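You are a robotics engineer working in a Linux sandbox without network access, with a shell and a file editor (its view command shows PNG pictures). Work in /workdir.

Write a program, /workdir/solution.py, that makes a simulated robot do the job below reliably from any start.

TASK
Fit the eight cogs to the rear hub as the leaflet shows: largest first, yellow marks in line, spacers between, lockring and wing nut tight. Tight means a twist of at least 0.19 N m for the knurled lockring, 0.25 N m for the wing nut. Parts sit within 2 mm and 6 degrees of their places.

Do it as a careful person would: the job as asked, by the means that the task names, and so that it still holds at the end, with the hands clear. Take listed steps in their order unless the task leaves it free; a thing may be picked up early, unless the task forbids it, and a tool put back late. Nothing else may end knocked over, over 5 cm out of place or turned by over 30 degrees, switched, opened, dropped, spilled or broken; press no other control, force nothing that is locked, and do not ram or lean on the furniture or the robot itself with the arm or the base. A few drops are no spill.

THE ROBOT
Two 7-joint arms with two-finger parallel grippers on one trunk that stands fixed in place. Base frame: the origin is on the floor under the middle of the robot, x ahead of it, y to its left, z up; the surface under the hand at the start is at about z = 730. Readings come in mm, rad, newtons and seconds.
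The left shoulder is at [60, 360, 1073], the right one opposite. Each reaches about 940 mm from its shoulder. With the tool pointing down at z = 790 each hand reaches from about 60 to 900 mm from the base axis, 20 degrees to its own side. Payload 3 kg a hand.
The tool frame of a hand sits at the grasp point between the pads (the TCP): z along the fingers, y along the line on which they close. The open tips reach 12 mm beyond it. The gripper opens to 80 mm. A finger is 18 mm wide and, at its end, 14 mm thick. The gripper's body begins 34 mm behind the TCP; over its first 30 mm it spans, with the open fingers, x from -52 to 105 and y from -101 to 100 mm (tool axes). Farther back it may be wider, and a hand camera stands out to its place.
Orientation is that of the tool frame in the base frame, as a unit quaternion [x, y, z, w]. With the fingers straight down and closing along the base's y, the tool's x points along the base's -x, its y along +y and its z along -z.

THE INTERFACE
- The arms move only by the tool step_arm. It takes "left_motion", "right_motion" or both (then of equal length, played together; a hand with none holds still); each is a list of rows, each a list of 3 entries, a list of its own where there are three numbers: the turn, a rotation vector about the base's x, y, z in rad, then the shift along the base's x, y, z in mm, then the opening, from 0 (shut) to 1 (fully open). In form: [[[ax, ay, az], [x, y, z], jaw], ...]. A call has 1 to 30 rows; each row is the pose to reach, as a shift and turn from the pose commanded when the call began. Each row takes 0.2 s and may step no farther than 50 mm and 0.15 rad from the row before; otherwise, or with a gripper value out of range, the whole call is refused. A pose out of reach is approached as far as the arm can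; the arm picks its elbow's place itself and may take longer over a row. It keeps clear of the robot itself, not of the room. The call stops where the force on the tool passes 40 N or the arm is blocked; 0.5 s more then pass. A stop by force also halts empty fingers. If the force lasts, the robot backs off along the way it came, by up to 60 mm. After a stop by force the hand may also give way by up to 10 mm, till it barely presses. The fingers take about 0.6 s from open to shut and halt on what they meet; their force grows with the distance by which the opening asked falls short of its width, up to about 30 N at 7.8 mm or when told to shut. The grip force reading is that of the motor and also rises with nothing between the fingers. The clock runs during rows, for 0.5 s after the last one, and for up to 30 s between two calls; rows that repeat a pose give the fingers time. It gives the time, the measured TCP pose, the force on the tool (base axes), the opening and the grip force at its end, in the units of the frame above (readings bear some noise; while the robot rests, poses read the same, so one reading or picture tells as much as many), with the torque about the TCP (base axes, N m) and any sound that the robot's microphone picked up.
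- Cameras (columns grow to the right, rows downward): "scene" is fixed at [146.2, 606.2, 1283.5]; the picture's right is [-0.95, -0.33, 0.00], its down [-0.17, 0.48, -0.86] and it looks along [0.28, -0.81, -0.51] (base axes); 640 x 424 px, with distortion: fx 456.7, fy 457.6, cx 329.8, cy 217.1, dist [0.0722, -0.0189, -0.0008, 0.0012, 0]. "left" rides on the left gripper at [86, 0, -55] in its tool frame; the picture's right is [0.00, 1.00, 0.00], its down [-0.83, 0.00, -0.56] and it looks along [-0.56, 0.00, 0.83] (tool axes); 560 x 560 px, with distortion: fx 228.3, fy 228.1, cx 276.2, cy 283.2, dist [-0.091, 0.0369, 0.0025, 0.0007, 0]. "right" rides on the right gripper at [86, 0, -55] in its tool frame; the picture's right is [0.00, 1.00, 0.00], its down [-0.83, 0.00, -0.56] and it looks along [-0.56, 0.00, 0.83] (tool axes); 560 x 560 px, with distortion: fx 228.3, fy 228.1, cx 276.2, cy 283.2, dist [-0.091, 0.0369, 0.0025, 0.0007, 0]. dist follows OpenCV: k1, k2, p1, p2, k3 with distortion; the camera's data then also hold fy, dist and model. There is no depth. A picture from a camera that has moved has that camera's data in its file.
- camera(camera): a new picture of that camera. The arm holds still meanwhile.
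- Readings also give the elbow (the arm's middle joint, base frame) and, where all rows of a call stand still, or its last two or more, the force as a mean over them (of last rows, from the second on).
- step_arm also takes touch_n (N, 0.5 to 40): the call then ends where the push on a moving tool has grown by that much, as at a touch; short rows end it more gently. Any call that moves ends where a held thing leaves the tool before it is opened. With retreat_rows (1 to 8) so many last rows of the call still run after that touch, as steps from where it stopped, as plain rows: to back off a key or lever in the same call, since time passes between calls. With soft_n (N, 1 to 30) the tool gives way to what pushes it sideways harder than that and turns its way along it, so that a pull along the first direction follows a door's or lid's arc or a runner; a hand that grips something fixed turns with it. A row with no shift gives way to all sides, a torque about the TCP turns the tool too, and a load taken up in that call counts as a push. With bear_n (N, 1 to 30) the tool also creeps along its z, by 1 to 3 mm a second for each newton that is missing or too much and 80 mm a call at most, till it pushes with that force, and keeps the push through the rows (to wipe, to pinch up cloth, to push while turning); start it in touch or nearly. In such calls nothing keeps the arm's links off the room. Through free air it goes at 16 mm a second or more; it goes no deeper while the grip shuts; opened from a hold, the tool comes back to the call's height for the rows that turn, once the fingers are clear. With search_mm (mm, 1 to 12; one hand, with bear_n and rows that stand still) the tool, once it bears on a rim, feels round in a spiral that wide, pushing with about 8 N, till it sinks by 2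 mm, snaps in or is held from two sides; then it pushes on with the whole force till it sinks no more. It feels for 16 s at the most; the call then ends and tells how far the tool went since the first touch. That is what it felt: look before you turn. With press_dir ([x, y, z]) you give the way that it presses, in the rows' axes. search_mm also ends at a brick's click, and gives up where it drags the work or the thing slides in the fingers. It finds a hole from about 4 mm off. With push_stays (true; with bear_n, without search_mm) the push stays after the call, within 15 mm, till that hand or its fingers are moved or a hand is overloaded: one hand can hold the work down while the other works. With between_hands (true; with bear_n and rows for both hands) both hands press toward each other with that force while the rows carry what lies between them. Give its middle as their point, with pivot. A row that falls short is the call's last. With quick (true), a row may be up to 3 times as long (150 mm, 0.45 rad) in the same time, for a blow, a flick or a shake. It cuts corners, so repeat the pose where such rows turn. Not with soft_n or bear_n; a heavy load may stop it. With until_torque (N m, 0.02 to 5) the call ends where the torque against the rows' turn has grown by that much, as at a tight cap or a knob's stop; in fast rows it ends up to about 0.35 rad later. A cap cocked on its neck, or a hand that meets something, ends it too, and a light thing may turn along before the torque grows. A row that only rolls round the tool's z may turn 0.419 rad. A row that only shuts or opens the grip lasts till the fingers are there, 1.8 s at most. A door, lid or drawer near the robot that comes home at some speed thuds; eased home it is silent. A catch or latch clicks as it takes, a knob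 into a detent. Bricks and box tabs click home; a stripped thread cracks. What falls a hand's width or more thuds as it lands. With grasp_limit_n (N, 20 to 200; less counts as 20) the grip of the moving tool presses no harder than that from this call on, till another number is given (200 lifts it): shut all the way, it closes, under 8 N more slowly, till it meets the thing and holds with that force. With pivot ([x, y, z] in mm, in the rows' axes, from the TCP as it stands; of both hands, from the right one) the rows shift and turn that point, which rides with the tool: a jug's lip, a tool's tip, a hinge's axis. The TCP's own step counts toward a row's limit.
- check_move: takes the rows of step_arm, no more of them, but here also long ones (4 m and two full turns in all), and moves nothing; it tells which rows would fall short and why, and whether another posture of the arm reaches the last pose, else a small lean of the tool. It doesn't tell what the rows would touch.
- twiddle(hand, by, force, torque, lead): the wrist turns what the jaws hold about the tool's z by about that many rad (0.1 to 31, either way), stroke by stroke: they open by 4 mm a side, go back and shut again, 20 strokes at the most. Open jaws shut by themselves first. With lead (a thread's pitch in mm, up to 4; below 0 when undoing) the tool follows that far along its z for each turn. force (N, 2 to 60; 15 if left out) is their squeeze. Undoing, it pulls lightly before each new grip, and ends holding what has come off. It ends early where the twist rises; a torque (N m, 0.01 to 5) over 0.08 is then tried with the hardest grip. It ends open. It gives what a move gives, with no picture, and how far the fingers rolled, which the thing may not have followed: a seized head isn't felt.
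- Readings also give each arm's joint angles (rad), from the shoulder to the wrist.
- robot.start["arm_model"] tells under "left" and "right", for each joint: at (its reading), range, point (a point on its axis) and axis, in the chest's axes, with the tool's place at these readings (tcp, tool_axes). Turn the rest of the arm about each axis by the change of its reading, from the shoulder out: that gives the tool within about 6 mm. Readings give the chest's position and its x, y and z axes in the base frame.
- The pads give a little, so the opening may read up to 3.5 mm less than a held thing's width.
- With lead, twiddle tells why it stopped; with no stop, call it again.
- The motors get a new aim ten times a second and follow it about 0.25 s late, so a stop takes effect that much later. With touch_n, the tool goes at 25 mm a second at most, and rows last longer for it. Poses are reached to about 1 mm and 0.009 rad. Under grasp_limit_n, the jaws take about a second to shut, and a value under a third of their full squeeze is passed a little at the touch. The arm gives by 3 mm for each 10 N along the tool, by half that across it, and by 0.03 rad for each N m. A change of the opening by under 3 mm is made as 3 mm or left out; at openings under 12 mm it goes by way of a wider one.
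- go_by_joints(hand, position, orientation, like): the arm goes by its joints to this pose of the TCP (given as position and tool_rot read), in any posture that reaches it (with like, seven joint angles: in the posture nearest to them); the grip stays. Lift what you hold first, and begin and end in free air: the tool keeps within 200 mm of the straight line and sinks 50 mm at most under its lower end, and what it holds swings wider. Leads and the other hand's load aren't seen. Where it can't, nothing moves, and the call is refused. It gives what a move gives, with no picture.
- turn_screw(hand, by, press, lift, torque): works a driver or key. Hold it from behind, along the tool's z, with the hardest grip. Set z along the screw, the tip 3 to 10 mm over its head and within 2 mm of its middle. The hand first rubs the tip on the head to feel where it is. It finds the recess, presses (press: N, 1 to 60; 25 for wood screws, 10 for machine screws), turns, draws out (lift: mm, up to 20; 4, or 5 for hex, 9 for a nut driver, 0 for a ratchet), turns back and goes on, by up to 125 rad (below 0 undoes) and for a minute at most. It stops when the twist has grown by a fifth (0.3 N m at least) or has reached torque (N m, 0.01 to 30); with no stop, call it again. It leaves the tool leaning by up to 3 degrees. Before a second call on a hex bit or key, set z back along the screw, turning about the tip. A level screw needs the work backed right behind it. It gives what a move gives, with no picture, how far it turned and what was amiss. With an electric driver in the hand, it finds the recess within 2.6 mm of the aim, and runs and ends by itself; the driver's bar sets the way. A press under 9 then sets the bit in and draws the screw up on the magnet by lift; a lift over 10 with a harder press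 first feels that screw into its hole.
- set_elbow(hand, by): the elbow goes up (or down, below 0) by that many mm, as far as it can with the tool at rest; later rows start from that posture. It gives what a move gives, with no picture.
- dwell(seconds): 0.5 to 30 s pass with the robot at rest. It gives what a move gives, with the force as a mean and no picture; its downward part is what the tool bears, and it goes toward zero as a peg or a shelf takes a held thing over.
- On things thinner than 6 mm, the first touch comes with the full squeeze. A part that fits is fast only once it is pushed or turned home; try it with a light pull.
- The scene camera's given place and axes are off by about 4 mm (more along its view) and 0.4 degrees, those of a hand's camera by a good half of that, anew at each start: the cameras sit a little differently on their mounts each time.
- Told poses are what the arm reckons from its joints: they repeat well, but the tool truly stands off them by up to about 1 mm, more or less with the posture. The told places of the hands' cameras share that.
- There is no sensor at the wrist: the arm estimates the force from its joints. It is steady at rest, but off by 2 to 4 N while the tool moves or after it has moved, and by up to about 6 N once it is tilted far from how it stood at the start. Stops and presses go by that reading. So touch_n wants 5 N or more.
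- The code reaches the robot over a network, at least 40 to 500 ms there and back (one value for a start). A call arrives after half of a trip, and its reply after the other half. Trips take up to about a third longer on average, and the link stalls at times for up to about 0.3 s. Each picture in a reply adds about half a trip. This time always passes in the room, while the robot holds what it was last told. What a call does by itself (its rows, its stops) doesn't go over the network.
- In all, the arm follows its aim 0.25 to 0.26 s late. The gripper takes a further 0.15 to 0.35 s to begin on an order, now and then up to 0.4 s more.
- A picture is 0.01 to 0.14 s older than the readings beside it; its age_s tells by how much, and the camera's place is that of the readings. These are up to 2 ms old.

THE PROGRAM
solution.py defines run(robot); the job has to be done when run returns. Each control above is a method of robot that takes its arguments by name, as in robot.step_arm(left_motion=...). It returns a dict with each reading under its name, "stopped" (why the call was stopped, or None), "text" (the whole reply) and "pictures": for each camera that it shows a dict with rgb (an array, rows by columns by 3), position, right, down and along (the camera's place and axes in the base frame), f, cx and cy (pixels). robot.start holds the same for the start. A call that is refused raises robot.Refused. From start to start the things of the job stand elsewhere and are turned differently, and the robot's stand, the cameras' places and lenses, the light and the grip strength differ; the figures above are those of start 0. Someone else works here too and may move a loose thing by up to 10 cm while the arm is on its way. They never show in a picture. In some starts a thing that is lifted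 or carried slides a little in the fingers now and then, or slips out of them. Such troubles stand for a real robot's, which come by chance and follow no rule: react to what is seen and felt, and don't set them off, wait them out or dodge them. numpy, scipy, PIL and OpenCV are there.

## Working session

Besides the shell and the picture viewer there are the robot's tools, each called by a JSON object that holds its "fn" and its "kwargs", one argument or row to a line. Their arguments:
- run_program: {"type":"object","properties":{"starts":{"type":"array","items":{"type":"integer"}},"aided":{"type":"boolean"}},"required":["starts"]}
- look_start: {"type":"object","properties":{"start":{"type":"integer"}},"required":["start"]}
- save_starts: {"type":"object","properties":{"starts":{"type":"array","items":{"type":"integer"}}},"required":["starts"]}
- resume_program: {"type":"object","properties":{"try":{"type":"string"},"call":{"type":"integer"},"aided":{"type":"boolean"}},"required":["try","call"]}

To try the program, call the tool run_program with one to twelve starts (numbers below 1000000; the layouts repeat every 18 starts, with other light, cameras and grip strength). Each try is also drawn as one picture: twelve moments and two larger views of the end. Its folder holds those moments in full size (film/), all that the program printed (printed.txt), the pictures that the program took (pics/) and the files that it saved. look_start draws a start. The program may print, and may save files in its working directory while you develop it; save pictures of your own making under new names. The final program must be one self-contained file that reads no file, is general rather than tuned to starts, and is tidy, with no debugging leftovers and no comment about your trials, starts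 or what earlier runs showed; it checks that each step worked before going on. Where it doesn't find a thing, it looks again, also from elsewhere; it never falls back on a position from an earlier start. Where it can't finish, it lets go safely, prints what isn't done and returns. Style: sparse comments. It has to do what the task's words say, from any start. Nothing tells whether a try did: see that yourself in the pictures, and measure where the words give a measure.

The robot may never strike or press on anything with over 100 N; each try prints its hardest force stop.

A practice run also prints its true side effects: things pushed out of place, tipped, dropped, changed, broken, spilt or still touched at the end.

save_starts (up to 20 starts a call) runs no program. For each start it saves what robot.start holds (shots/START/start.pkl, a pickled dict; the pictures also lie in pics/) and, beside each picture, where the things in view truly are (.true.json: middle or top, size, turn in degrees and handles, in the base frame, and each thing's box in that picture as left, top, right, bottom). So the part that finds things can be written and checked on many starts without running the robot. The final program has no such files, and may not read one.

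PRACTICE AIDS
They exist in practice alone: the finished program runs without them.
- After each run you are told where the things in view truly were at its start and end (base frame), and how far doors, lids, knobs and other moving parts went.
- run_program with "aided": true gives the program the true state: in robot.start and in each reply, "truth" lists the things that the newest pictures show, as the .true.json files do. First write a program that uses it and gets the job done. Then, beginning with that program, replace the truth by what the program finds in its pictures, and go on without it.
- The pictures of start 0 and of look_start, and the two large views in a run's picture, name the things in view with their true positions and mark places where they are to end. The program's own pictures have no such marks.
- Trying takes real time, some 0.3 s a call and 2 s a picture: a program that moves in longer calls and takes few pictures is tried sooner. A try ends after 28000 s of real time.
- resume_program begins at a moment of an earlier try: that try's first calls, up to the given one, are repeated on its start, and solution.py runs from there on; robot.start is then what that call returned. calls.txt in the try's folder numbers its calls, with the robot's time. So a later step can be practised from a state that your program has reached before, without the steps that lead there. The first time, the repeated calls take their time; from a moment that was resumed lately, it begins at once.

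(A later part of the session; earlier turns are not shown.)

```bash
cd /workdir; ls; wc -l src/*.py; cat dev/build.sh; cat src/z_log.py; cat dev/exp1.py
```

```text
dev
pics
runs
shots
solution.py
src
start0
   78 src/a_head.py
  264 src/b_vision.py
  340 src/c_parts.py
  158 src/d_arm.py
   83 src/e_plan.py
  399 src/f_job.py
  108 src/z_log.py
 1430 total
#!/bin/bash
# build.sh [clean | expfile]
cd /workdir
cat src/[a-y]_*.py > /tmp/sol.py
if [ "$1" != clean ]; then
python3 - "$1" <<'P'
import sys
z=open('/workdir/src/z_log.py').read()
if sys.argv[1]: z=z.replace('#EXP',open(sys.argv[1]).read())
open('/tmp/sol.py','a').write(z)
P
fi
python3 -m py_compile /tmp/sol.py && cp /tmp/sol.py solution.py && wc -l solution.py


# ================================================================ dev
import pickle, time, traceback, builtins, functools
np.set_printoptions(suppress=True, linewidth=250, precision=1)
_log = open('log.txt', 'w')
_S = dict(call=0, t=0.0, depth=0, truth={}, part=None, job=None)
_looks = []
def print(*a, **k):
    builtins.print('%6.1f #%d' % (_S['t'], _S['call']) + ' ' * (1 + _S['depth']), *a, **k, file=_log); _log.flush()
def _fmt(v):
    if isinstance(v, Pose): return 'P(%.1f %.1f %.1f y%.1f l%.1f)' % (*v.p, v.yaw, lean(v.R))
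    if isinstance(v, Part): return v.name
    if isinstance(v, Arm): return v.side
    if isinstance(v, Grip): return 'Grip(%s %s %s)' % (v.arm.side, _tool(v.tool), v.choice[1:])
    if isinstance(v, View): return 'v'
    if isinstance(v, (float, np.floating)): return '%.2f' % v
    if isinstance(v, (list, tuple)): return '[' + ','.join(_fmt(x) for x in v[:6]) + ']'
    if callable(v): return 'f'
    return str(v)
def _tool(t):
    s, y = lean_and_yaw(t.R); return '%.1f %.1f %.1f y%.1f t%.1f' % (*t.p, y, np.degrees(np.linalg.norm(s)))
NAMES = {21: 'twenty-one', 19: 'nineteen', 17: 'seventeen', 16: 'sixteen', 15: 'fifteen', 14: 'fourteen', 13: 'thirteen', 12: 'twelve'}
def _key(part): return NAMES[part.teeth] if part.teeth else 'spacer' if part in SPACERS else part.name.split()[-1]
def _true(part, near=None):
    c = [t for t in _S.get('now', []) if _key(part) in t['name']]
    if near is not None: c = sorted(c, key=lambda t: np.linalg.norm(np.array(t['centre']) - near))[:1]
    return [(t['centre'], t['yaw'], t['tilt']) for t in c]
class _Robot:
    def __init__(s, r): s.r, s.start, s.Refused = r, r.start, r.Refused
    def __getattr__(s, name):
        def call(**k):
            _S['call'] += 1
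            try: o = getattr(s.r, name)(**k)
            except s.r.Refused as e:
                print('REFUSED', name, str(e)[:200]); raise
            _S['t'] = o.get('time_s', _S['t'])
            if 'truth' in o: _S['now'] = o['truth']
            if name != 'camera':
                opts = {a: b for a, b in k.items() if not a.endswith('motion')}
                for side in ('left', 'right'):
                    if side + '_motion' in k or k.get('hand') == side or name == 'dwell' and side == 'right':
                        t = Pose(o[side + '_position'], Rotation.from_quat(o[side + '_tool_rot']).as_matrix())
                        notes = [l[:150] for l in o['text'].split('\n') if l and not l.startswith(('left_', 'right_', 'time', 'chest', 'truth', 'left joints', 'right joints'))]
                        print('.', side[0], name[:4], len(k.get(side + '_motion', [])), _tool(t), 'w', o[side + '_width'], 'g', o[side + '_finger_force'], 'F', o[side + '_ft_force'], 'Tz', o[side + '_wrist_torque'][2],
                              'q', ' '.join('%.1f' % q for q in o[side + '_joint angles']), opts or '', notes or '')
            if _S['t'] > _S.get('limit', 1e9):
                _S['limit'] = 1e9; raise TimeoutError
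            return o
        return call
def _trace(cls, name, after=None):
    f = getattr(cls, name)
    @functools.wraps(f)
    def g(self, *a, **k):
        t = time.process_time()
        print('>', name, *map(_fmt, a)); _S['depth'] += 1
        try: r = f(self, *a, **k)
        except Setback as e:
            _S['depth'] -= 1; print('!', name, e); raise
        _S['depth'] -= 1
        print('<', name, _fmt(r), 'cpu %.1f' % (time.process_time() - t), *([after(self, r, *a)] if after else []))
        return r
    setattr(cls, name, g)
_look = Arm.look
def _look2(self):
    v = _look(self); j = _S['job']
    _looks.append(dict(call=_S['call'], side=self.side, p=self.tool.p, R=self.tool.R, width=self.width, mount=(self.eye.mount.p, self.eye.mount.R), mat=self.eye.mat.copy(),
                       hub=(j.hub.p, j.hub.R), mounted=[ORDER.index(p) for p in j.mounted], part=_S['part'], truth=_S.get('now'), by=[f.name for f in traceback.extract_stack()[-9:-1] if f.name not in ('g', 'look')]))
    pickle.dump(_looks, open('looks.pkl', 'wb'))
    print('look', self.side); return v
Arm.look = _look2
_pin = pin_down
def pin_down(view, part, pose, reach=3.0):
    q, p = _pin(view, part, pose, reach)
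    if reach != 3.0: print('pin', part.name, '%.2f' % q, _fmt(p), 'true', _true(part, p.p))
    return q, p
_cal = Eye.calibrate
def _cal2(self, *a):
    q = _cal(self, *a); print('calibrate %.2f' % q, self.mount.p - self.told.p); return q
Eye.calibrate = _cal2
def _stock(j, r, *a): return ' '.join('%s:%.2f(%.0f %.0f %.0f)' % (p.name[:2] + p.name[-1], j.clarity.get(p, 0), *j.places[p].p) for p in a[2] if p in j.places)
#EXP
for _n in 'survey find_stripe search approach take line_up thread_on hand_over screw_down put_back check mount'.split() + globals().get('MORE', []):
    if hasattr(Job, _n): _trace(Job, _n)
_trace(Job, 'spot_hub', lambda j, r, v, *a: '%s agree %.2f' % (_fmt(j.hub), agreement(v[0], hub_edges(j.mounted), j.hub)))
_trace(Job, 'take_stock', _stock)
_trace(Job, 'in_hand', lambda j, r, v, part, *a: r and 'q %.2f true %s' % (part.quality(v, r), _true(part, r.p)))
_trace(Job, 'deep_enough', lambda j, r, arm, part, held: _fmt(arm.tool @ held))
_trace(Arm, 'let_go')
_fit_part = Job.fit_part
def _fit2(self, part):
    if part not in _S.get('only', ORDER): return
    _S['part'] = ORDER.index(part); print('=========', part.name); _fit_part(self, part)
Job.fit_part = _fit2
_init = Job.__init__
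def _init2(self, robot): _init(self, robot); _S['job'] = self
Job.__init__ = _init2
_SLEEVES = [(309,-126),(371,99),(420,200),(653,-27),(265,-247),(578,-242),(695,-82),(658,-40),(491,113),(318,-201),(559,-31),(485,240),(516,124),(383,-237),(376,255),(395,-386),(542,93),(348,88)]
_run = run
def run(robot):
    s = [t for t in robot.start.get('truth', []) if t['name'].startswith('axle')]
    _S['layout'] = int(np.argmin([np.hypot(s[0]['centre'][0] - x, s[0]['centre'][1] - y) for x, y in _SLEEVES])) if s else -1
    print('layout', _S['layout'])
    if 'setup' in globals(): setup(_S['layout'], robot)
    try: _run(_Robot(robot))
    except TimeoutError: print('time limit')
    except Exception: print(traceback.format_exc()); builtins.print('CRASH')
    print('end')
def setup(n, robot):
    _S['limit'] = 330
    _S['only'] = {9: ORDER[:6], 0: ORDER[15:], 4: ORDER[16:], 6: ORDER[1:8], 7: [NUT] if False else ORDER[16:], 10: [LOCKRING, SPACERS[0]][:1]}.get(n, ORDER)
def _tighten(self, arm, part, wide):
    self.robot.camera(camera=arm.side)
    if arm.roll_left() < 1.0: arm.roll(-np.pi, wide)
    else: arm.grip(arm.width + 6)
    arm.roll(0.001, 0)
    for k in range(3): self.robot.dwell(seconds=0.5)
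    for k in range(3):
        arm.roll(0.25, 0, rate=0.02, until_torque=0.12 if part is LOCKRING else 0.15)
        for k in range(3): self.robot.dwell(seconds=0.5)
        self.robot.camera(camera=arm.side)
    return True
Job.tighten = _tighten
```

```bash
cd /workdir; cat src/f_job.py
```

```text
# ---------------------------------------------------------------- the job

class Job:
    def __init__(self, robot):
        self.robot = robot
        self.left, self.right = self.arms = Arm(robot, 'left'), Arm(robot, 'right')
        self.hub = self.mat = self.leaflet = None
        self.places, self.clarity = {}, {}
        self.supports, self.mounted, self.duds = [], [], []

    # ---- looking

    def go(self, arm, goal, pace=45.0):
        """Travel, with the other hand out of the way."""
        other = self.right if arm is self.left else self.left
        line = goal.p[1] + 290 * other.sign
        if (line - other.tool.p[1]) * other.sign > 10:
            other.travel(Pose([self.hub.p[0], line, CRUISE + 30], other.tool.R))
        arm.travel(goal, pace)

    def look(self, arm):
        view = arm.look()
        view.solids = hub_solids(self.hub, self.mounted)
        return view

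    def look_down(self, x, y, z):
        arm = self.left if y > self.hub.p[1] else self.right
        self.go(arm, Pose([x, y, z], aim(0, 34)))
        return self.look(arm)

    def survey(self):
        for x, y in ((570, 210), (480, 150), (640, 260)):
            views = []
            for arm in self.arms:
                arm.reach(Pose([x, y * arm.sign - 40, TABLE + 310], aim(0, 34)), rest=2)
                picture = arm.picture()
                arm.eye.calibrate([picture, self.robot.start['pictures'][arm.side]], arm.width)
                views.append(arm.eye.view(picture, arm.tool, arm.width))
            self.hub = Pose(hub_spot(views, WORKSPACE))
            for arm, view in zip(self.arms, views):
                arm.eye.mat[:] = mat_tint([view], self.hub.p)
            self.mat = mat_area(views)
            if self.find_stripe():
                break
        else:
            raise Setback('the hub was not found')
        closer = [self.look_down(self.hub.p[0] + 50, self.hub.p[1] + y, CRUISE - 20) for y in (-100, -280, 100, 300)]
        self.leaflet = leaflet_foot(views + closer, self.mat)
        self.take_stock(closer, WORKSPACE, ORDER)
        self.search([part for part in ORDER if part not in self.places])
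        spacers = sorted((self.places.pop(part) for part in SPACERS if part in self.places), key=lambda pose: apart(pose.p, self.hub.p))
        self.places.update(zip(SPACERS, spacers))
        self.clarity.update({part: 1.0 for part in SPACERS})
        self.supports = [solid for part, pose in self.places.items() if abs(pose.p[2] - part.stand) < 1
                         for solid in part.support(pose)]

    def find_stripe(self):
        for arm, yaw in ((self.right, 0), (self.right, 120), (self.left, -120)):
            self.go(arm, Pose(raised(self.hub.p, CRUISE), aim(yaw)))
            view = self.look(arm)
            if not self.spot_hub([view], 12):
                return False
            stripe, share = max((bearing(view, YELLOW, self.hub, (17,), z) for z in (-10, -17, -24)), key=lambda b: b[1])
            if share > 0.025:
                turns = [Pose(self.hub.p, turn(Z, stripe + off)) for off in span(8, 2)]
                self.hub = hunt(view, BLOCK, turns, np.zeros((1, 3)))
                return self.spot_hub([view])
        return False

    def spot_hub(self, views, reach=3):
        """Bring the hub's pose up to date from the first view, and refine it with all."""
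        steps = span(reach, 1 + reach // 50)
        hub = hunt(views[0], hub_edges(self.mounted, coarse=True), [self.hub], lattice(steps, steps, [0]))
        edges = hub_edges(self.mounted)
        for view in views:
            view.solids = hub_solids(hub, self.mounted)
        block = fit(views[:1], BLOCK, hub, (2, 2, 0, 0, 0, 2))
        if agreement(views[0], BLOCK, block) > 0.4:
            hub = Pose(hub.p, block.R)
        hub = fit(views, edges, Pose(raised(hub.p, FREEHUB_TOP), hub.R), (2, 2, 0.5 * (len(views) > 1), 0, 0, 0))
        if agreement(views[0], edges, hub) < 0.3:
            return False
        self.hub = hub
        return True

    def could_rest(self, part, pose):
        """Whether there is something under a part at that height."""
        x, y, _ = abs(self.hub.inverse().place(pose.p))
        on_mat = all(low < at < high for at, (low, high) in zip(pose.p, self.mat))
        floor = BLOCK_TOP if x < 45 and y < 60 else MAT if on_mat else TABLE
        heights = [floor + part.height / 2] + [part.stand] * (floor == MAT)
        return min(abs(pose.p[2] - z) for z in heights) < 1

    def take_stock(self, views, area, parts, fallen=False):
        """Note where these parts lie."""
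        area = overlap(area, self.mat, 28)
        claims = [(self.clarity[part], part, pose) for part, pose in self.places.items() if part not in parts]
        seen = {}
        for part in parts:
            kind = SPACERS[0] if part in SPACERS else part
            if kind not in seen:
                seen[kind] = sightings(views, kind, area, fallen)
            shunned = [(self.hub.p, 30)] + [(p, 10) for dud, p in self.duds if dud is part]
            shunned += [(pose.p, 14) for _, other, pose in claims if other in SPACERS and other not in parts]
            claims += [(quality, part, pose) for quality, pose in seen[kind]
                       if quality > CLEAR and self.could_rest(part, pose)
                       and all(apart(pose.p, p) > reach for p, reach in shunned)]
        settled = allot(claims)
        self.clarity = {part: quality for part, (quality, _) in settled.items()}
        self.places = {part: pose for part, (_, pose) in settled.items()}

    def search(self, parts):
        """Look over the whole mat from lower down till these parts are found."""
        (near, far), (first, last) = self.mat
        for y, x in product(np.linspace(first + 80, last - 80, 4), (near + 110, far - 50)):
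            parts = [part for part in parts if part not in self.places]
            if not parts:
                return
            low = apart((x, y), self.hub.p) > 150 or abs(y - self.hub.p[1]) > 130
            view = self.look_down(x, y, TABLE + 140 if low else CRUISE - 20)
            self.take_stock([view], around(view.pose.p, 150), parts, fallen=True)

    # ---- taking a part

    def solids(self, part):
        hub = [(centre, radius, top) for centre, radius, _, top in hub_solids(self.hub, self.mounted)]
        block = [(p, 24, BLOCK_TOP) for p in self.hub.place(lattice((-25, 0, 25), (-40, -13, 13, 40), [0]))]
        others = [solid for other, pose in self.places.items() if other is not part for solid in other.bulk(pose)]
        return hub + block + others + self.supports

    def choose(self, part, pose, tried):
        solids = self.solids(part)

        def awkwardness(grip):
            place = over_hub(grip.arm, part, grip.held, self.hub, part.entry)
            if part.width > OPEN:
                return abs(wrap(lean_and_yaw(place.R)[1] + 90)) / 5
            across = (pose.p[1] - self.hub.p[1]) * grip.arm.sign < 0
            rank = part.holds.index(grip.choice[1]) if grip.choice[1] in part.holds else 0
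            return (strain(grip.arm, grip.tool) + strain(grip.arm, place) + 3 * across + rank + grip.bend / 3
                    + 0.5 * (grip.choice[2] < 0) + 4 * tried.count((grip.arm, grip.choice[1:])))

        arms = [self.left] if part.width > OPEN else self.arms
        best, least = None, np.inf
        for cost, grip in sorted(((awkwardness(grip), grip) for arm in arms for grip in grips(arm, part, pose)),
                                 key=lambda item: item[0]):
            if cost < least:
                cost += (np.maximum(7 - grip.gaps(solids, self.leaflet), 0) ** 2).sum() / 5
                best, least = (grip, cost) if cost < least else (best, least)
        return best if best.gaps(solids, self.leaflet).min() > -2 else None

    def approach(self, part, tried):
        """Hover over a part and see it from close; the grip for it."""
        for _ in range(6):
            if part not in self.places:
                self.search([part])
            if part not in self.places:
                raise Setback('it was not found')
            expected = self.places[part]
            grip = self.choose(part, expected, tried)
            if grip is None:
                self.duds.append((part, self.places.pop(part).p))
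                continue
            arm = grip.arm
            arm.jaw = grip.jaw
            self.go(arm, Pose(raised(grip.tool.p + grip.slide, expected.p[2] + 52), grip.tool.R))
            view = self.look(arm)
            quality, pose = pin_down(view, part, expected, 4)
            if quality > CLEAR:
                self.places[part] = pose
                yaw = min(part.grip_yaws(pose), key=lambda a: abs(wrap(a - expected.yaw - grip.choice[0])))
                if abs(wrap(yaw - expected.yaw - grip.choice[0])) < 12:
                    return Grip(arm, part, pose, yaw, *grip.choice[1:])
            else:
                self.take_stock([view], around(expected.p, 120), [part], fallen=True)
                if part not in self.places:
                    self.duds.append((part, expected.p))
        raise Setback('it was not where it seemed to be')

    def take(self, part, grip):
        arm, forked = grip.arm, part.width > OPEN
        short = arm.touch(grip.tool.moved(grip.slide))
        if grip.slide.any() and short < 2.5:
            arm.settle(grip.tool.moved(grip.slide))
            short = arm.touch(grip.tool, 3)
        if short > 2.5:
            raise Setback('the fingers met something beside it')
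        if forked:
            arm.grip(75)
        else:
            arm.shut()
            if abs(arm.width - part.width + 0.7) > 1.8:
                arm.grip(grip.jaw)
                raise Setback(f'the fingers closed to {arm.width:.0f} mm')
        held = Pose(grip.held.p * [1, 0, 1] + forked * 2.4 * Z, grip.held.R)
        arm.reach(arm.tool.moved(16 * Z), pace=2 if forked else 5)
        del self.places[part]
        return held

    # ---- putting it on

    def in_hand(self, view, part, guess, tool):
        """The pose of a held part, which may have slid or swung between the pads; None if it doesn't show."""
        spin, swing = 3 * bool(part.teeth), 24 * (part.bore > 15)
        steady = fit([view], part.outline, guess, (2, 2, 0.05, 0, 0, spin))
        swings = [Pose(guess.p, turn(tool.R[:, 1], angle) @ guess.R) for angle in span(swing, 4)]
        slid = hunt(view, part.outline, swings, lattice(span(6, 1.5), [0], span(6, 1.5)) @ tool.R.T)
        slid = fit([view], part.outline, slid, (2, 2, 2, swing / 8, swing / 8, spin))
        quality, pose = max((part.quality(view, steady), steady), (part.quality(view, slid) - 0.12, slid), key=lambda q: q[0])
        return pose if quality > 0.25 else None

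    def line_up(self, arm, part, held):
        """Bring a held part right over the axle; its pose in the hand."""
        views = []
        for back in (70, 0):
            goal = over_hub(arm, part, held, self.hub, AXLE_TOP + 18 + part.height / 2)
            goal = goal.moved(back * behind(goal.R))
            if back:
                self.go(arm, goal, 15 if part.width > OPEN else 45)
            else:
                arm.reach(goal, 15, rest=2)
            view = self.look(arm)
            view.solids = []
            pose = self.in_hand(view, part, arm.tool @ held, arm.tool)
            if pose is None and not abs(arm.width - part.width) < 3:
                raise Setback('it is no longer in the hand')
            pose = pose or arm.tool @ held
            held = arm.tool.inverse() @ pose
            hide(view, part, pose)
            views.append(view)
            if not any(self.spot_hub(views, reach) for reach in (3, 20, 110)):
                raise Setback('the hub was not seen')
        return held

    def thread_on(self, arm, part, held, line_up):
        """Feel a held part onto the hub and lower it as far as the hand can go."""
        for twist in (0, 1.5, -1.5) + (3, -3) * (part.width > OPEN):
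            held = line_up(arm, part, held)
            hub = Pose(self.hub.p, turn(Z, twist) @ self.hub.R)
            start = over_hub(arm, part, held, hub, part.entry + 2.5 + hub.p[2] - FREEHUB_TOP)
            if arm.touch(start) < 4:
                arm.settle(start)
                arm.feel()
                if self.deep_enough(arm, part, held):
                    return held
            arm.reach(Pose(raised(arm.tool.p, start.p[2] + 12), arm.tool.R), pace=5)
        raise Setback('it would not go on')

    def deep_enough(self, arm, part, held):
        middle = (arm.tool @ held).p
        deepest = part.seat + 7.5 if part.stroke else part.entry - (2.6 if part.bore > 15 else 10)
        return middle[2] - self.hub.p[2] + FREEHUB_TOP < deepest and apart(middle, self.hub.p) < 3

    def hand_over(self, part, held):
        """The widest cog rides in the left hand's fork till the right hand has pinched its rim."""
        giver, taker = self.arms
        level_hand = aim(90, -90, 90)
        held = self.line_up(giver, part, held)
        if giver.touch(over_hub(giver, part, held, self.hub, FREEHUB_TOP + 16)) > 2.5:
            raise Setback('it caught on the axle')
        pinch = Pose((giver.tool @ held).p - 35 * Y + 0.5 * Z, level_hand)
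        taker.jaw = 24
        taker.reach(Pose(raised(self.hub.p - 220 * Y, CRUISE), level_hand))
        taker.reach(pinch.moved(-55 * Y), rest=1)
        if taker.touch(pinch) > 3:
            raise Setback('the other hand could not reach it')
        taker.grip(0)
        if not 0.6 < taker.width < 4:
            raise Setback('the other hand missed it')
        held = taker.tool.inverse() @ giver.tool @ held
        giver.grip(OPEN)
        giver.reach(giver.tool.moved(-1.5 * Z))
        giver.reach(giver.tool.moved(40 * Y), pace=5)
        giver.reach(giver.tool.moved(60 * Y + 65 * Z))
        giver.reach(Pose(raised(self.hub.p + 80 * Y, CRUISE - 10), aim(90, 34)))
        giver.reach(Pose(raised(self.hub.p + 50 * Y, AXLE_TOP + 20), aim(90, 34)), rest=2)
        self.thread_on(taker, part, held, self.watch_pinched)
        taker.reach(Pose(raised(taker.tool.p, FREEHUB_TOP - 6), level_hand), pace=3)
        taker.grip(30)
        taker.reach(taker.tool.moved(-32 * Y), pace=5)
        taker.reach(taker.tool.moved(-40 * Y + 50 * Z))
        taker.reach(Pose(raised(self.hub.p - 220 * Y, CRUISE + 40), level_hand))
        taker.reach(Pose(taker.tool.p, aim(0)))

    def watch_pinched(self, arm, part, held):
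        view = self.look(self.left)
        view.solids = []
        view.blank(arm.tool.place(finger_points(0, 4)))
        pose = self.in_hand(view, part, arm.tool @ held, arm.tool)
        if pose is None:
            raise Setback('it is no longer in the hand')
        hide(view, part, pose)
        self.spot_hub([view])
        return arm.tool.inverse() @ pose

    def screw_down(self, arm, part, held):
        """Turn a threaded part home, stroke by stroke, till the wrist feels enough twist."""
        middle = (arm.tool @ held).p
        rise, wide = part.holds[0][1], 68 if part is NUT else 52
        z = middle[2] + rise
        if lean(arm.tool.R @ DOWN) > 2:
            arm.grip(wide)
            arm.reach(Pose(raised(middle, z), aim(lean_and_yaw(arm.tool.R)[1])), pace=5, rest=1)
        arm.roll(min(arm.roll_left() - part.stroke, 0), 0)
        twist = 0.0
        for _ in range(int(9 * 2 * np.pi / part.stroke) + 4):
            if arm.roll_left() < 1:
                arm.roll(-np.pi if part is NUT else arm.roll_left() - part.stroke, wide, then=raised(middle, z))
            left = arm.roll_left()
            arm.roll(min(left, part.stroke), 0, self.rate(part), until_torque=part.twist + 0.15)
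            z = max(z - (left - arm.roll_left()) / (2 * np.pi), part.seat + rise - 0.5)
            earlier, twist = twist, arm.let_go(wide)
            if twist > part.twist + 0.05 or min(earlier, twist) > part.twist:
                return
        raise Setback('it does not get tight')

    def rate(self, part):
        return 0.41

    def put_back(self, part, grip):
        arm = grip.arm
        arm.rise(CRUISE - 15, pace=15)
        self.go(arm, grip.tool.moved(25 * Z), 15)
        arm.touch(grip.tool)
        arm.grip(grip.jaw)
        arm.touch(arm.tool.moved(grip.slide), 3)
        self.places[part] = grip.tool @ grip.held

    def mount(self, part, tried):
        grip = self.approach(part, tried)
        tried.append((grip.arm, grip.choice[1:]))
        arm, held = grip.arm, self.take(part, grip)
        if part.width > OPEN:
            self.hand_over(part, held)
        else:
            try:
                held = self.thread_on(arm, part, held, self.line_up)
            except Setback:
                if arm.width > part.width - 4:
                    self.put_back(part, grip)
                raise
            if part.stroke:
                self.screw_down(arm, part, held)
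            else:
                arm.move(arm.tool.moved(Z))
                arm.grip(arm.width + 10)
        arm.rise(CRUISE - 15)
        self.check(arm, part)
        self.mounted.append(part)

    def check(self, arm, part):
        """Look at the hub from the side; the part's pose on it and how well it shows."""
        arm.jaw = OPEN
        self.go(arm, Pose(raised(self.hub.p + 125 * arm.sign * Y, max(part.seat, FREEHUB_TOP) + 25), aim(90 * arm.sign, 34)))
        view = self.look(arm)
        self.spot_hub([view])
        seat = Pose(raised(self.hub.p, part.seat), self.hub.R)
        pose = hunt(view, part.outline, [seat], lattice([0], [0], np.arange(-2, part.entry - part.seat + 2, 0.5)))
        pose = fit([view], part.outline, pose, (0.1, 0.1, 2, 0, 0, 0))
        return part.quality(view, pose), pose

    def fit_part(self, part):
        tried = []
        for attempts_left in (3, 2, 1, 0):
            try:
                return self.mount(part, tried)
            except (Setback, self.robot.Refused) as why:
                print(f'{part.name}: {why}')
                if not attempts_left:
                    raise
                for arm in self.arms:
                    arm.grip(OPEN if arm.width > 65 else arm.width + 12)
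                    arm.rise(CRUISE, pace=15)

    def stand_clear(self):
        for arm in self.arms:
            arm.jaw = OPEN
            arm.rise(CRUISE + 30)
            arm.move(Pose([480, 300 * arm.sign - 60, CRUISE + 80], aim(0)))


def hide(view, part, pose):
    faces = [-part.height / 2, part.height / 2]
    reach = 28 if part is NUT else part.radius + 1
    hole = pose.place(circle(part.bore - 1.5).points) if part.height < 5 else None
    view.blank(pose.place(np.vstack([circle(reach, z).points for z in faces])), hole)


def run(robot):
    job = Job(robot)
    try:
        job.survey()
        for part in ORDER:
            job.fit_part(part)
    except (Setback, robot.Refused) as why:
        print(f'Not fitted ({why}):', ', '.join(part.name for part in ORDER if part not in job.mounted))
    job.stand_clear()
```

```bash
cd /workdir; cat src/a_head.py src/d_arm.py
```

```text
"""Fit eight cogs, their spacers, the lockring, sleeve, washer and wing nut to a rear hub."""
from functools import cached_property, lru_cache
from itertools import product

import cv2
import numpy as np
from scipy.optimize import linear_sum_assignment
from scipy.spatial.transform import Rotation

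X, Y, Z = np.eye(3)
UPRIGHT = np.eye(3)
DOWN = np.diag([-1.0, 1.0, -1.0])


def turn(axis, degrees):
    return Rotation.from_rotvec(np.radians(degrees) * np.asarray(axis, float)).as_matrix()


def rotvec(R):
    return Rotation.from_matrix(R).as_rotvec()


def aim(yaw, tilt=0.0, roll=0.0):
    """Tool axes: fingers down, with the wrist leaning by tilt toward yaw."""
    return turn(Z, yaw) @ turn(Y, tilt) @ DOWN @ turn(Z, roll)


def unit(v):
    return v / (np.linalg.norm(v, axis=-1, keepdims=True) + 1e-12)


def wrap(degrees, period=360.0):
    return (degrees + period / 2) % period - period / 2


def heading(v):
    return np.degrees(np.arctan2(v[1], v[0]))


def lean(R):
    return np.degrees(np.arccos(np.clip(R[2, 2], -1, 1)))


def apart(a, b):
    return float(np.hypot(a[0] - b[0], a[1] - b[1]))


def raised(p, z):
    return np.array([p[0], p[1], z], float)


def lattice(*axes):
    return np.array(list(product(*axes)), float)


def span(half, step):
    return np.arange(-half, half + step / 2, step)


class Pose:
    def __init__(self, p, R=UPRIGHT):
        self.p, self.R = np.array(p, float), R

    def __matmul__(self, other):
        return Pose(self.p + self.R @ other.p, self.R @ other.R)

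    def inverse(self):
        return Pose(-self.p @ self.R, self.R.T)

    def place(self, points):
        return self.p + np.asarray(points, float) @ self.R.T

    def moved(self, shift):
        return Pose(self.p + shift, self.R)

    @property
    def yaw(self):
        return heading(self.R[:, 0])


# ---------------------------------------------------------------- arms

CRUISE = TABLE + 220
STILL = (np.zeros(3), np.zeros(3))


class Setback(Exception):
    """A step that didn't work."""


def lean_and_yaw(R):
    swing = unit(np.cross(-Z, R[:, 2])) * np.arccos(np.clip(-R[2, 2], -1, 1))
    return swing, heading((Rotation.from_rotvec(-swing).as_matrix() @ R @ DOWN)[:, 0])


class Arm:
    def __init__(self, robot, side):
        self.robot, self.side, self.reply = robot, side, robot.start
        self.sign = 1 if side == 'left' else -1
        self.shoulder = np.array([60.0, 360 * self.sign, 1073])
        self.roll_range = robot.start['arm_model'][side]['range'][6]
        self.posture = self.joints
        self.jaw = OPEN
        self.eye = Eye(robot.start['pictures'][side], self.tool)

    def reading(self, name):
        return np.array(self.reply[f'{self.side}_{name}'], float)

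    @property
    def tool(self):
        return Pose(self.reading('position'), Rotation.from_quat(self.reading('tool_rot')).as_matrix())

    @property
    def width(self):
        return float(self.reading('width'))

    @property
    def joints(self):
        return self.reading('joint angles')

    def picture(self):
        return self.robot.camera(camera=self.side)['pictures'][self.side]

    def look(self):
        return self.eye.view(self.picture(), self.tool, self.width)

    def eased(self, p, R):
        """Tool axes, leaned outward as far as the wrist needs to stay off the shoulder."""
        out = unit((p - self.shoulder) * [1, 1, 0])
        for _ in range(4):
            room = np.linalg.norm(p - 207 * R[..., 2] - 88 * out - self.shoulder, axis=-1, keepdims=True)
            R = Rotation.from_rotvec(np.cross(Z, out) * np.maximum(228 - room, 0) / 207).as_matrix() @ R
        return R

    def wrist_roll(self, pose):
        """About where the last joint stands for a pose, in degrees."""
        swing, yaw = lean_and_yaw(pose.R)
        return self.sign * (self.unwound(yaw) - heading(pose.p - self.shoulder)) - 55 * min(np.linalg.norm(swing) / 0.6, 1)

    def unwound(self, yaw):
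        return wrap(yaw + 30 * self.sign) - 30 * self.sign

    def way(self, goal):
        """Places and axes from here to a goal, turning the way round that the last joint allows."""
        start = self.tool
        (swing, yaw), (last_swing, last_yaw) = lean_and_yaw(start.R), lean_and_yaw(goal.R)
        by_joint = heading(start.p - self.shoulder) + self.sign * np.degrees(self.joints[6])
        yaw = by_joint + wrap(yaw - by_joint)
        twist = wrap(last_yaw - yaw) if abs(wrap(last_yaw - yaw)) < 20 else self.unwound(last_yaw) - yaw
        t = np.linspace(0, 1, 120)[:, None]
        places = start.p + t * (goal.p - start.p)
        axes = (Rotation.from_rotvec(swing + t * (last_swing - swing))
                * Rotation.from_rotvec(np.radians(yaw + t * twist) * Z)).as_matrix() @ DOWN
        return places, self.eased(places, axes)

    def rows(self, steps):
        return {f'{self.side}_motion': [[by.tolist(), shift.tolist(), min(self.jaw / OPEN, 1.0)] for by, shift in steps]}

    def play(self, steps, **options):
        """Run steps of (turn, shift); False if they were stopped."""
        self.reply = self.robot.step_arm(**self.rows(steps), **options)
        if 'left the tool' in (self.reply['stopped'] or ''):
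            raise Setback('it slipped out of the fingers')
        return not self.reply['stopped']

    def move(self, goal, pace=45.0, rest=0, **options):
        """Go straight to a pose, pace mm to the row; False if stopped on the way."""
        for _ in range(4):
            start = self.tool
            places, axes = self.way(goal)
            path = np.vstack([np.zeros(6), np.hstack([rotvec(axes @ start.R.T), places - start.p])])
            turns, shifts = (np.linalg.norm(np.diff(half, axis=0), axis=1) for half in (path[:, :3], path[:, 3:]))
            due = np.hstack([0, np.cumsum(np.maximum(turns / 0.14, shifts / pace) + 1e-9)])
            until = due[due <= 20][-1]
            marks = np.linspace(0, until, int(np.ceil(until)) + 1)[1:]
            steps = [(row[:3], row[3:]) for row in np.stack([np.interp(marks, due, column) for column in path.T], 1)]
            if not self.play(steps + steps[-1:] * rest, **options):
                return False
            if until == due[-1]:
                break
        return True

    def reach(self, goal, pace=45.0, rest=0):
        if not self.move(goal, pace, rest) or np.linalg.norm(self.tool.p - goal.p) > 8:
            raise Setback('the arm was held up')

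    def settle(self, goal):
        if np.linalg.norm(self.tool.p - goal.p) > 0.3:
            self.move(goal, rest=1)

    def rise(self, z, pace=45.0):
        if self.tool.p[2] < z - 2:
            self.reach(Pose(raised(self.tool.p, z), self.tool.R), pace)

    def travel(self, goal, pace=45.0):
        """Go to a pose over the top of everything and come to rest there."""
        swung = np.linalg.norm(rotvec(goal.R @ self.tool.R.T))
        if apart(goal.p, self.tool.p) > 25 or swung > 0.3:
            self.rise(min(CRUISE, max(goal.p[2], CRUISE - 20)), pace)
            if goal.p[2] < CRUISE - 25:
                self.reach(Pose(raised(goal.p, CRUISE), goal.R), pace)
        self.reach(goal, pace, rest=2)

    def touch(self, goal, pace=5.0):
        """Go to a pose gently; how far short of it the tool stopped."""
        self.move(goal, pace, touch_n=8)
        return float(np.linalg.norm(self.tool.p - goal.p))

    def grip(self, jaw, **options):
        self.jaw = min(jaw, OPEN)
        self.play([STILL] * 3, **options)

    def shut(self):
        self.grip(0, grasp_limit_n=20)
        self.grip(0, grasp_limit_n=200)

    def let_go(self, jaw):
        """Open the fingers; the twist that they held, which is free of the wrist's drift this way."""
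        before = self.reading('wrist_torque')[2]
        self.grip(jaw)
        return before - self.reading('wrist_torque')[2]

    def feel(self):
        """Feel for the fit and push down as far as it goes."""
        self.play([STILL] * 3, bear_n=5, search_mm=3, press_dir=[0, 0, -1])

    def roll(self, by, jaw, rate=0.41, then=None, **options):
        """Set the jaws, then roll about the upright (clockwise from above) and end at a place."""
        self.jaw = jaw
        steps = [(-angle * Z, np.zeros(3)) for angle in np.linspace(0, by, min(int(abs(by) / rate) + 2, 29))]
        return self.play(steps if then is None else steps + [(steps[-1][0], then - self.tool.p)], **options)

    def roll_left(self):
        """How far the wrist can still roll clockwise."""
        low, high = self.roll_range
        return (self.joints[6] - low if self.sign > 0 else high - self.joints[6]) - 0.15
```

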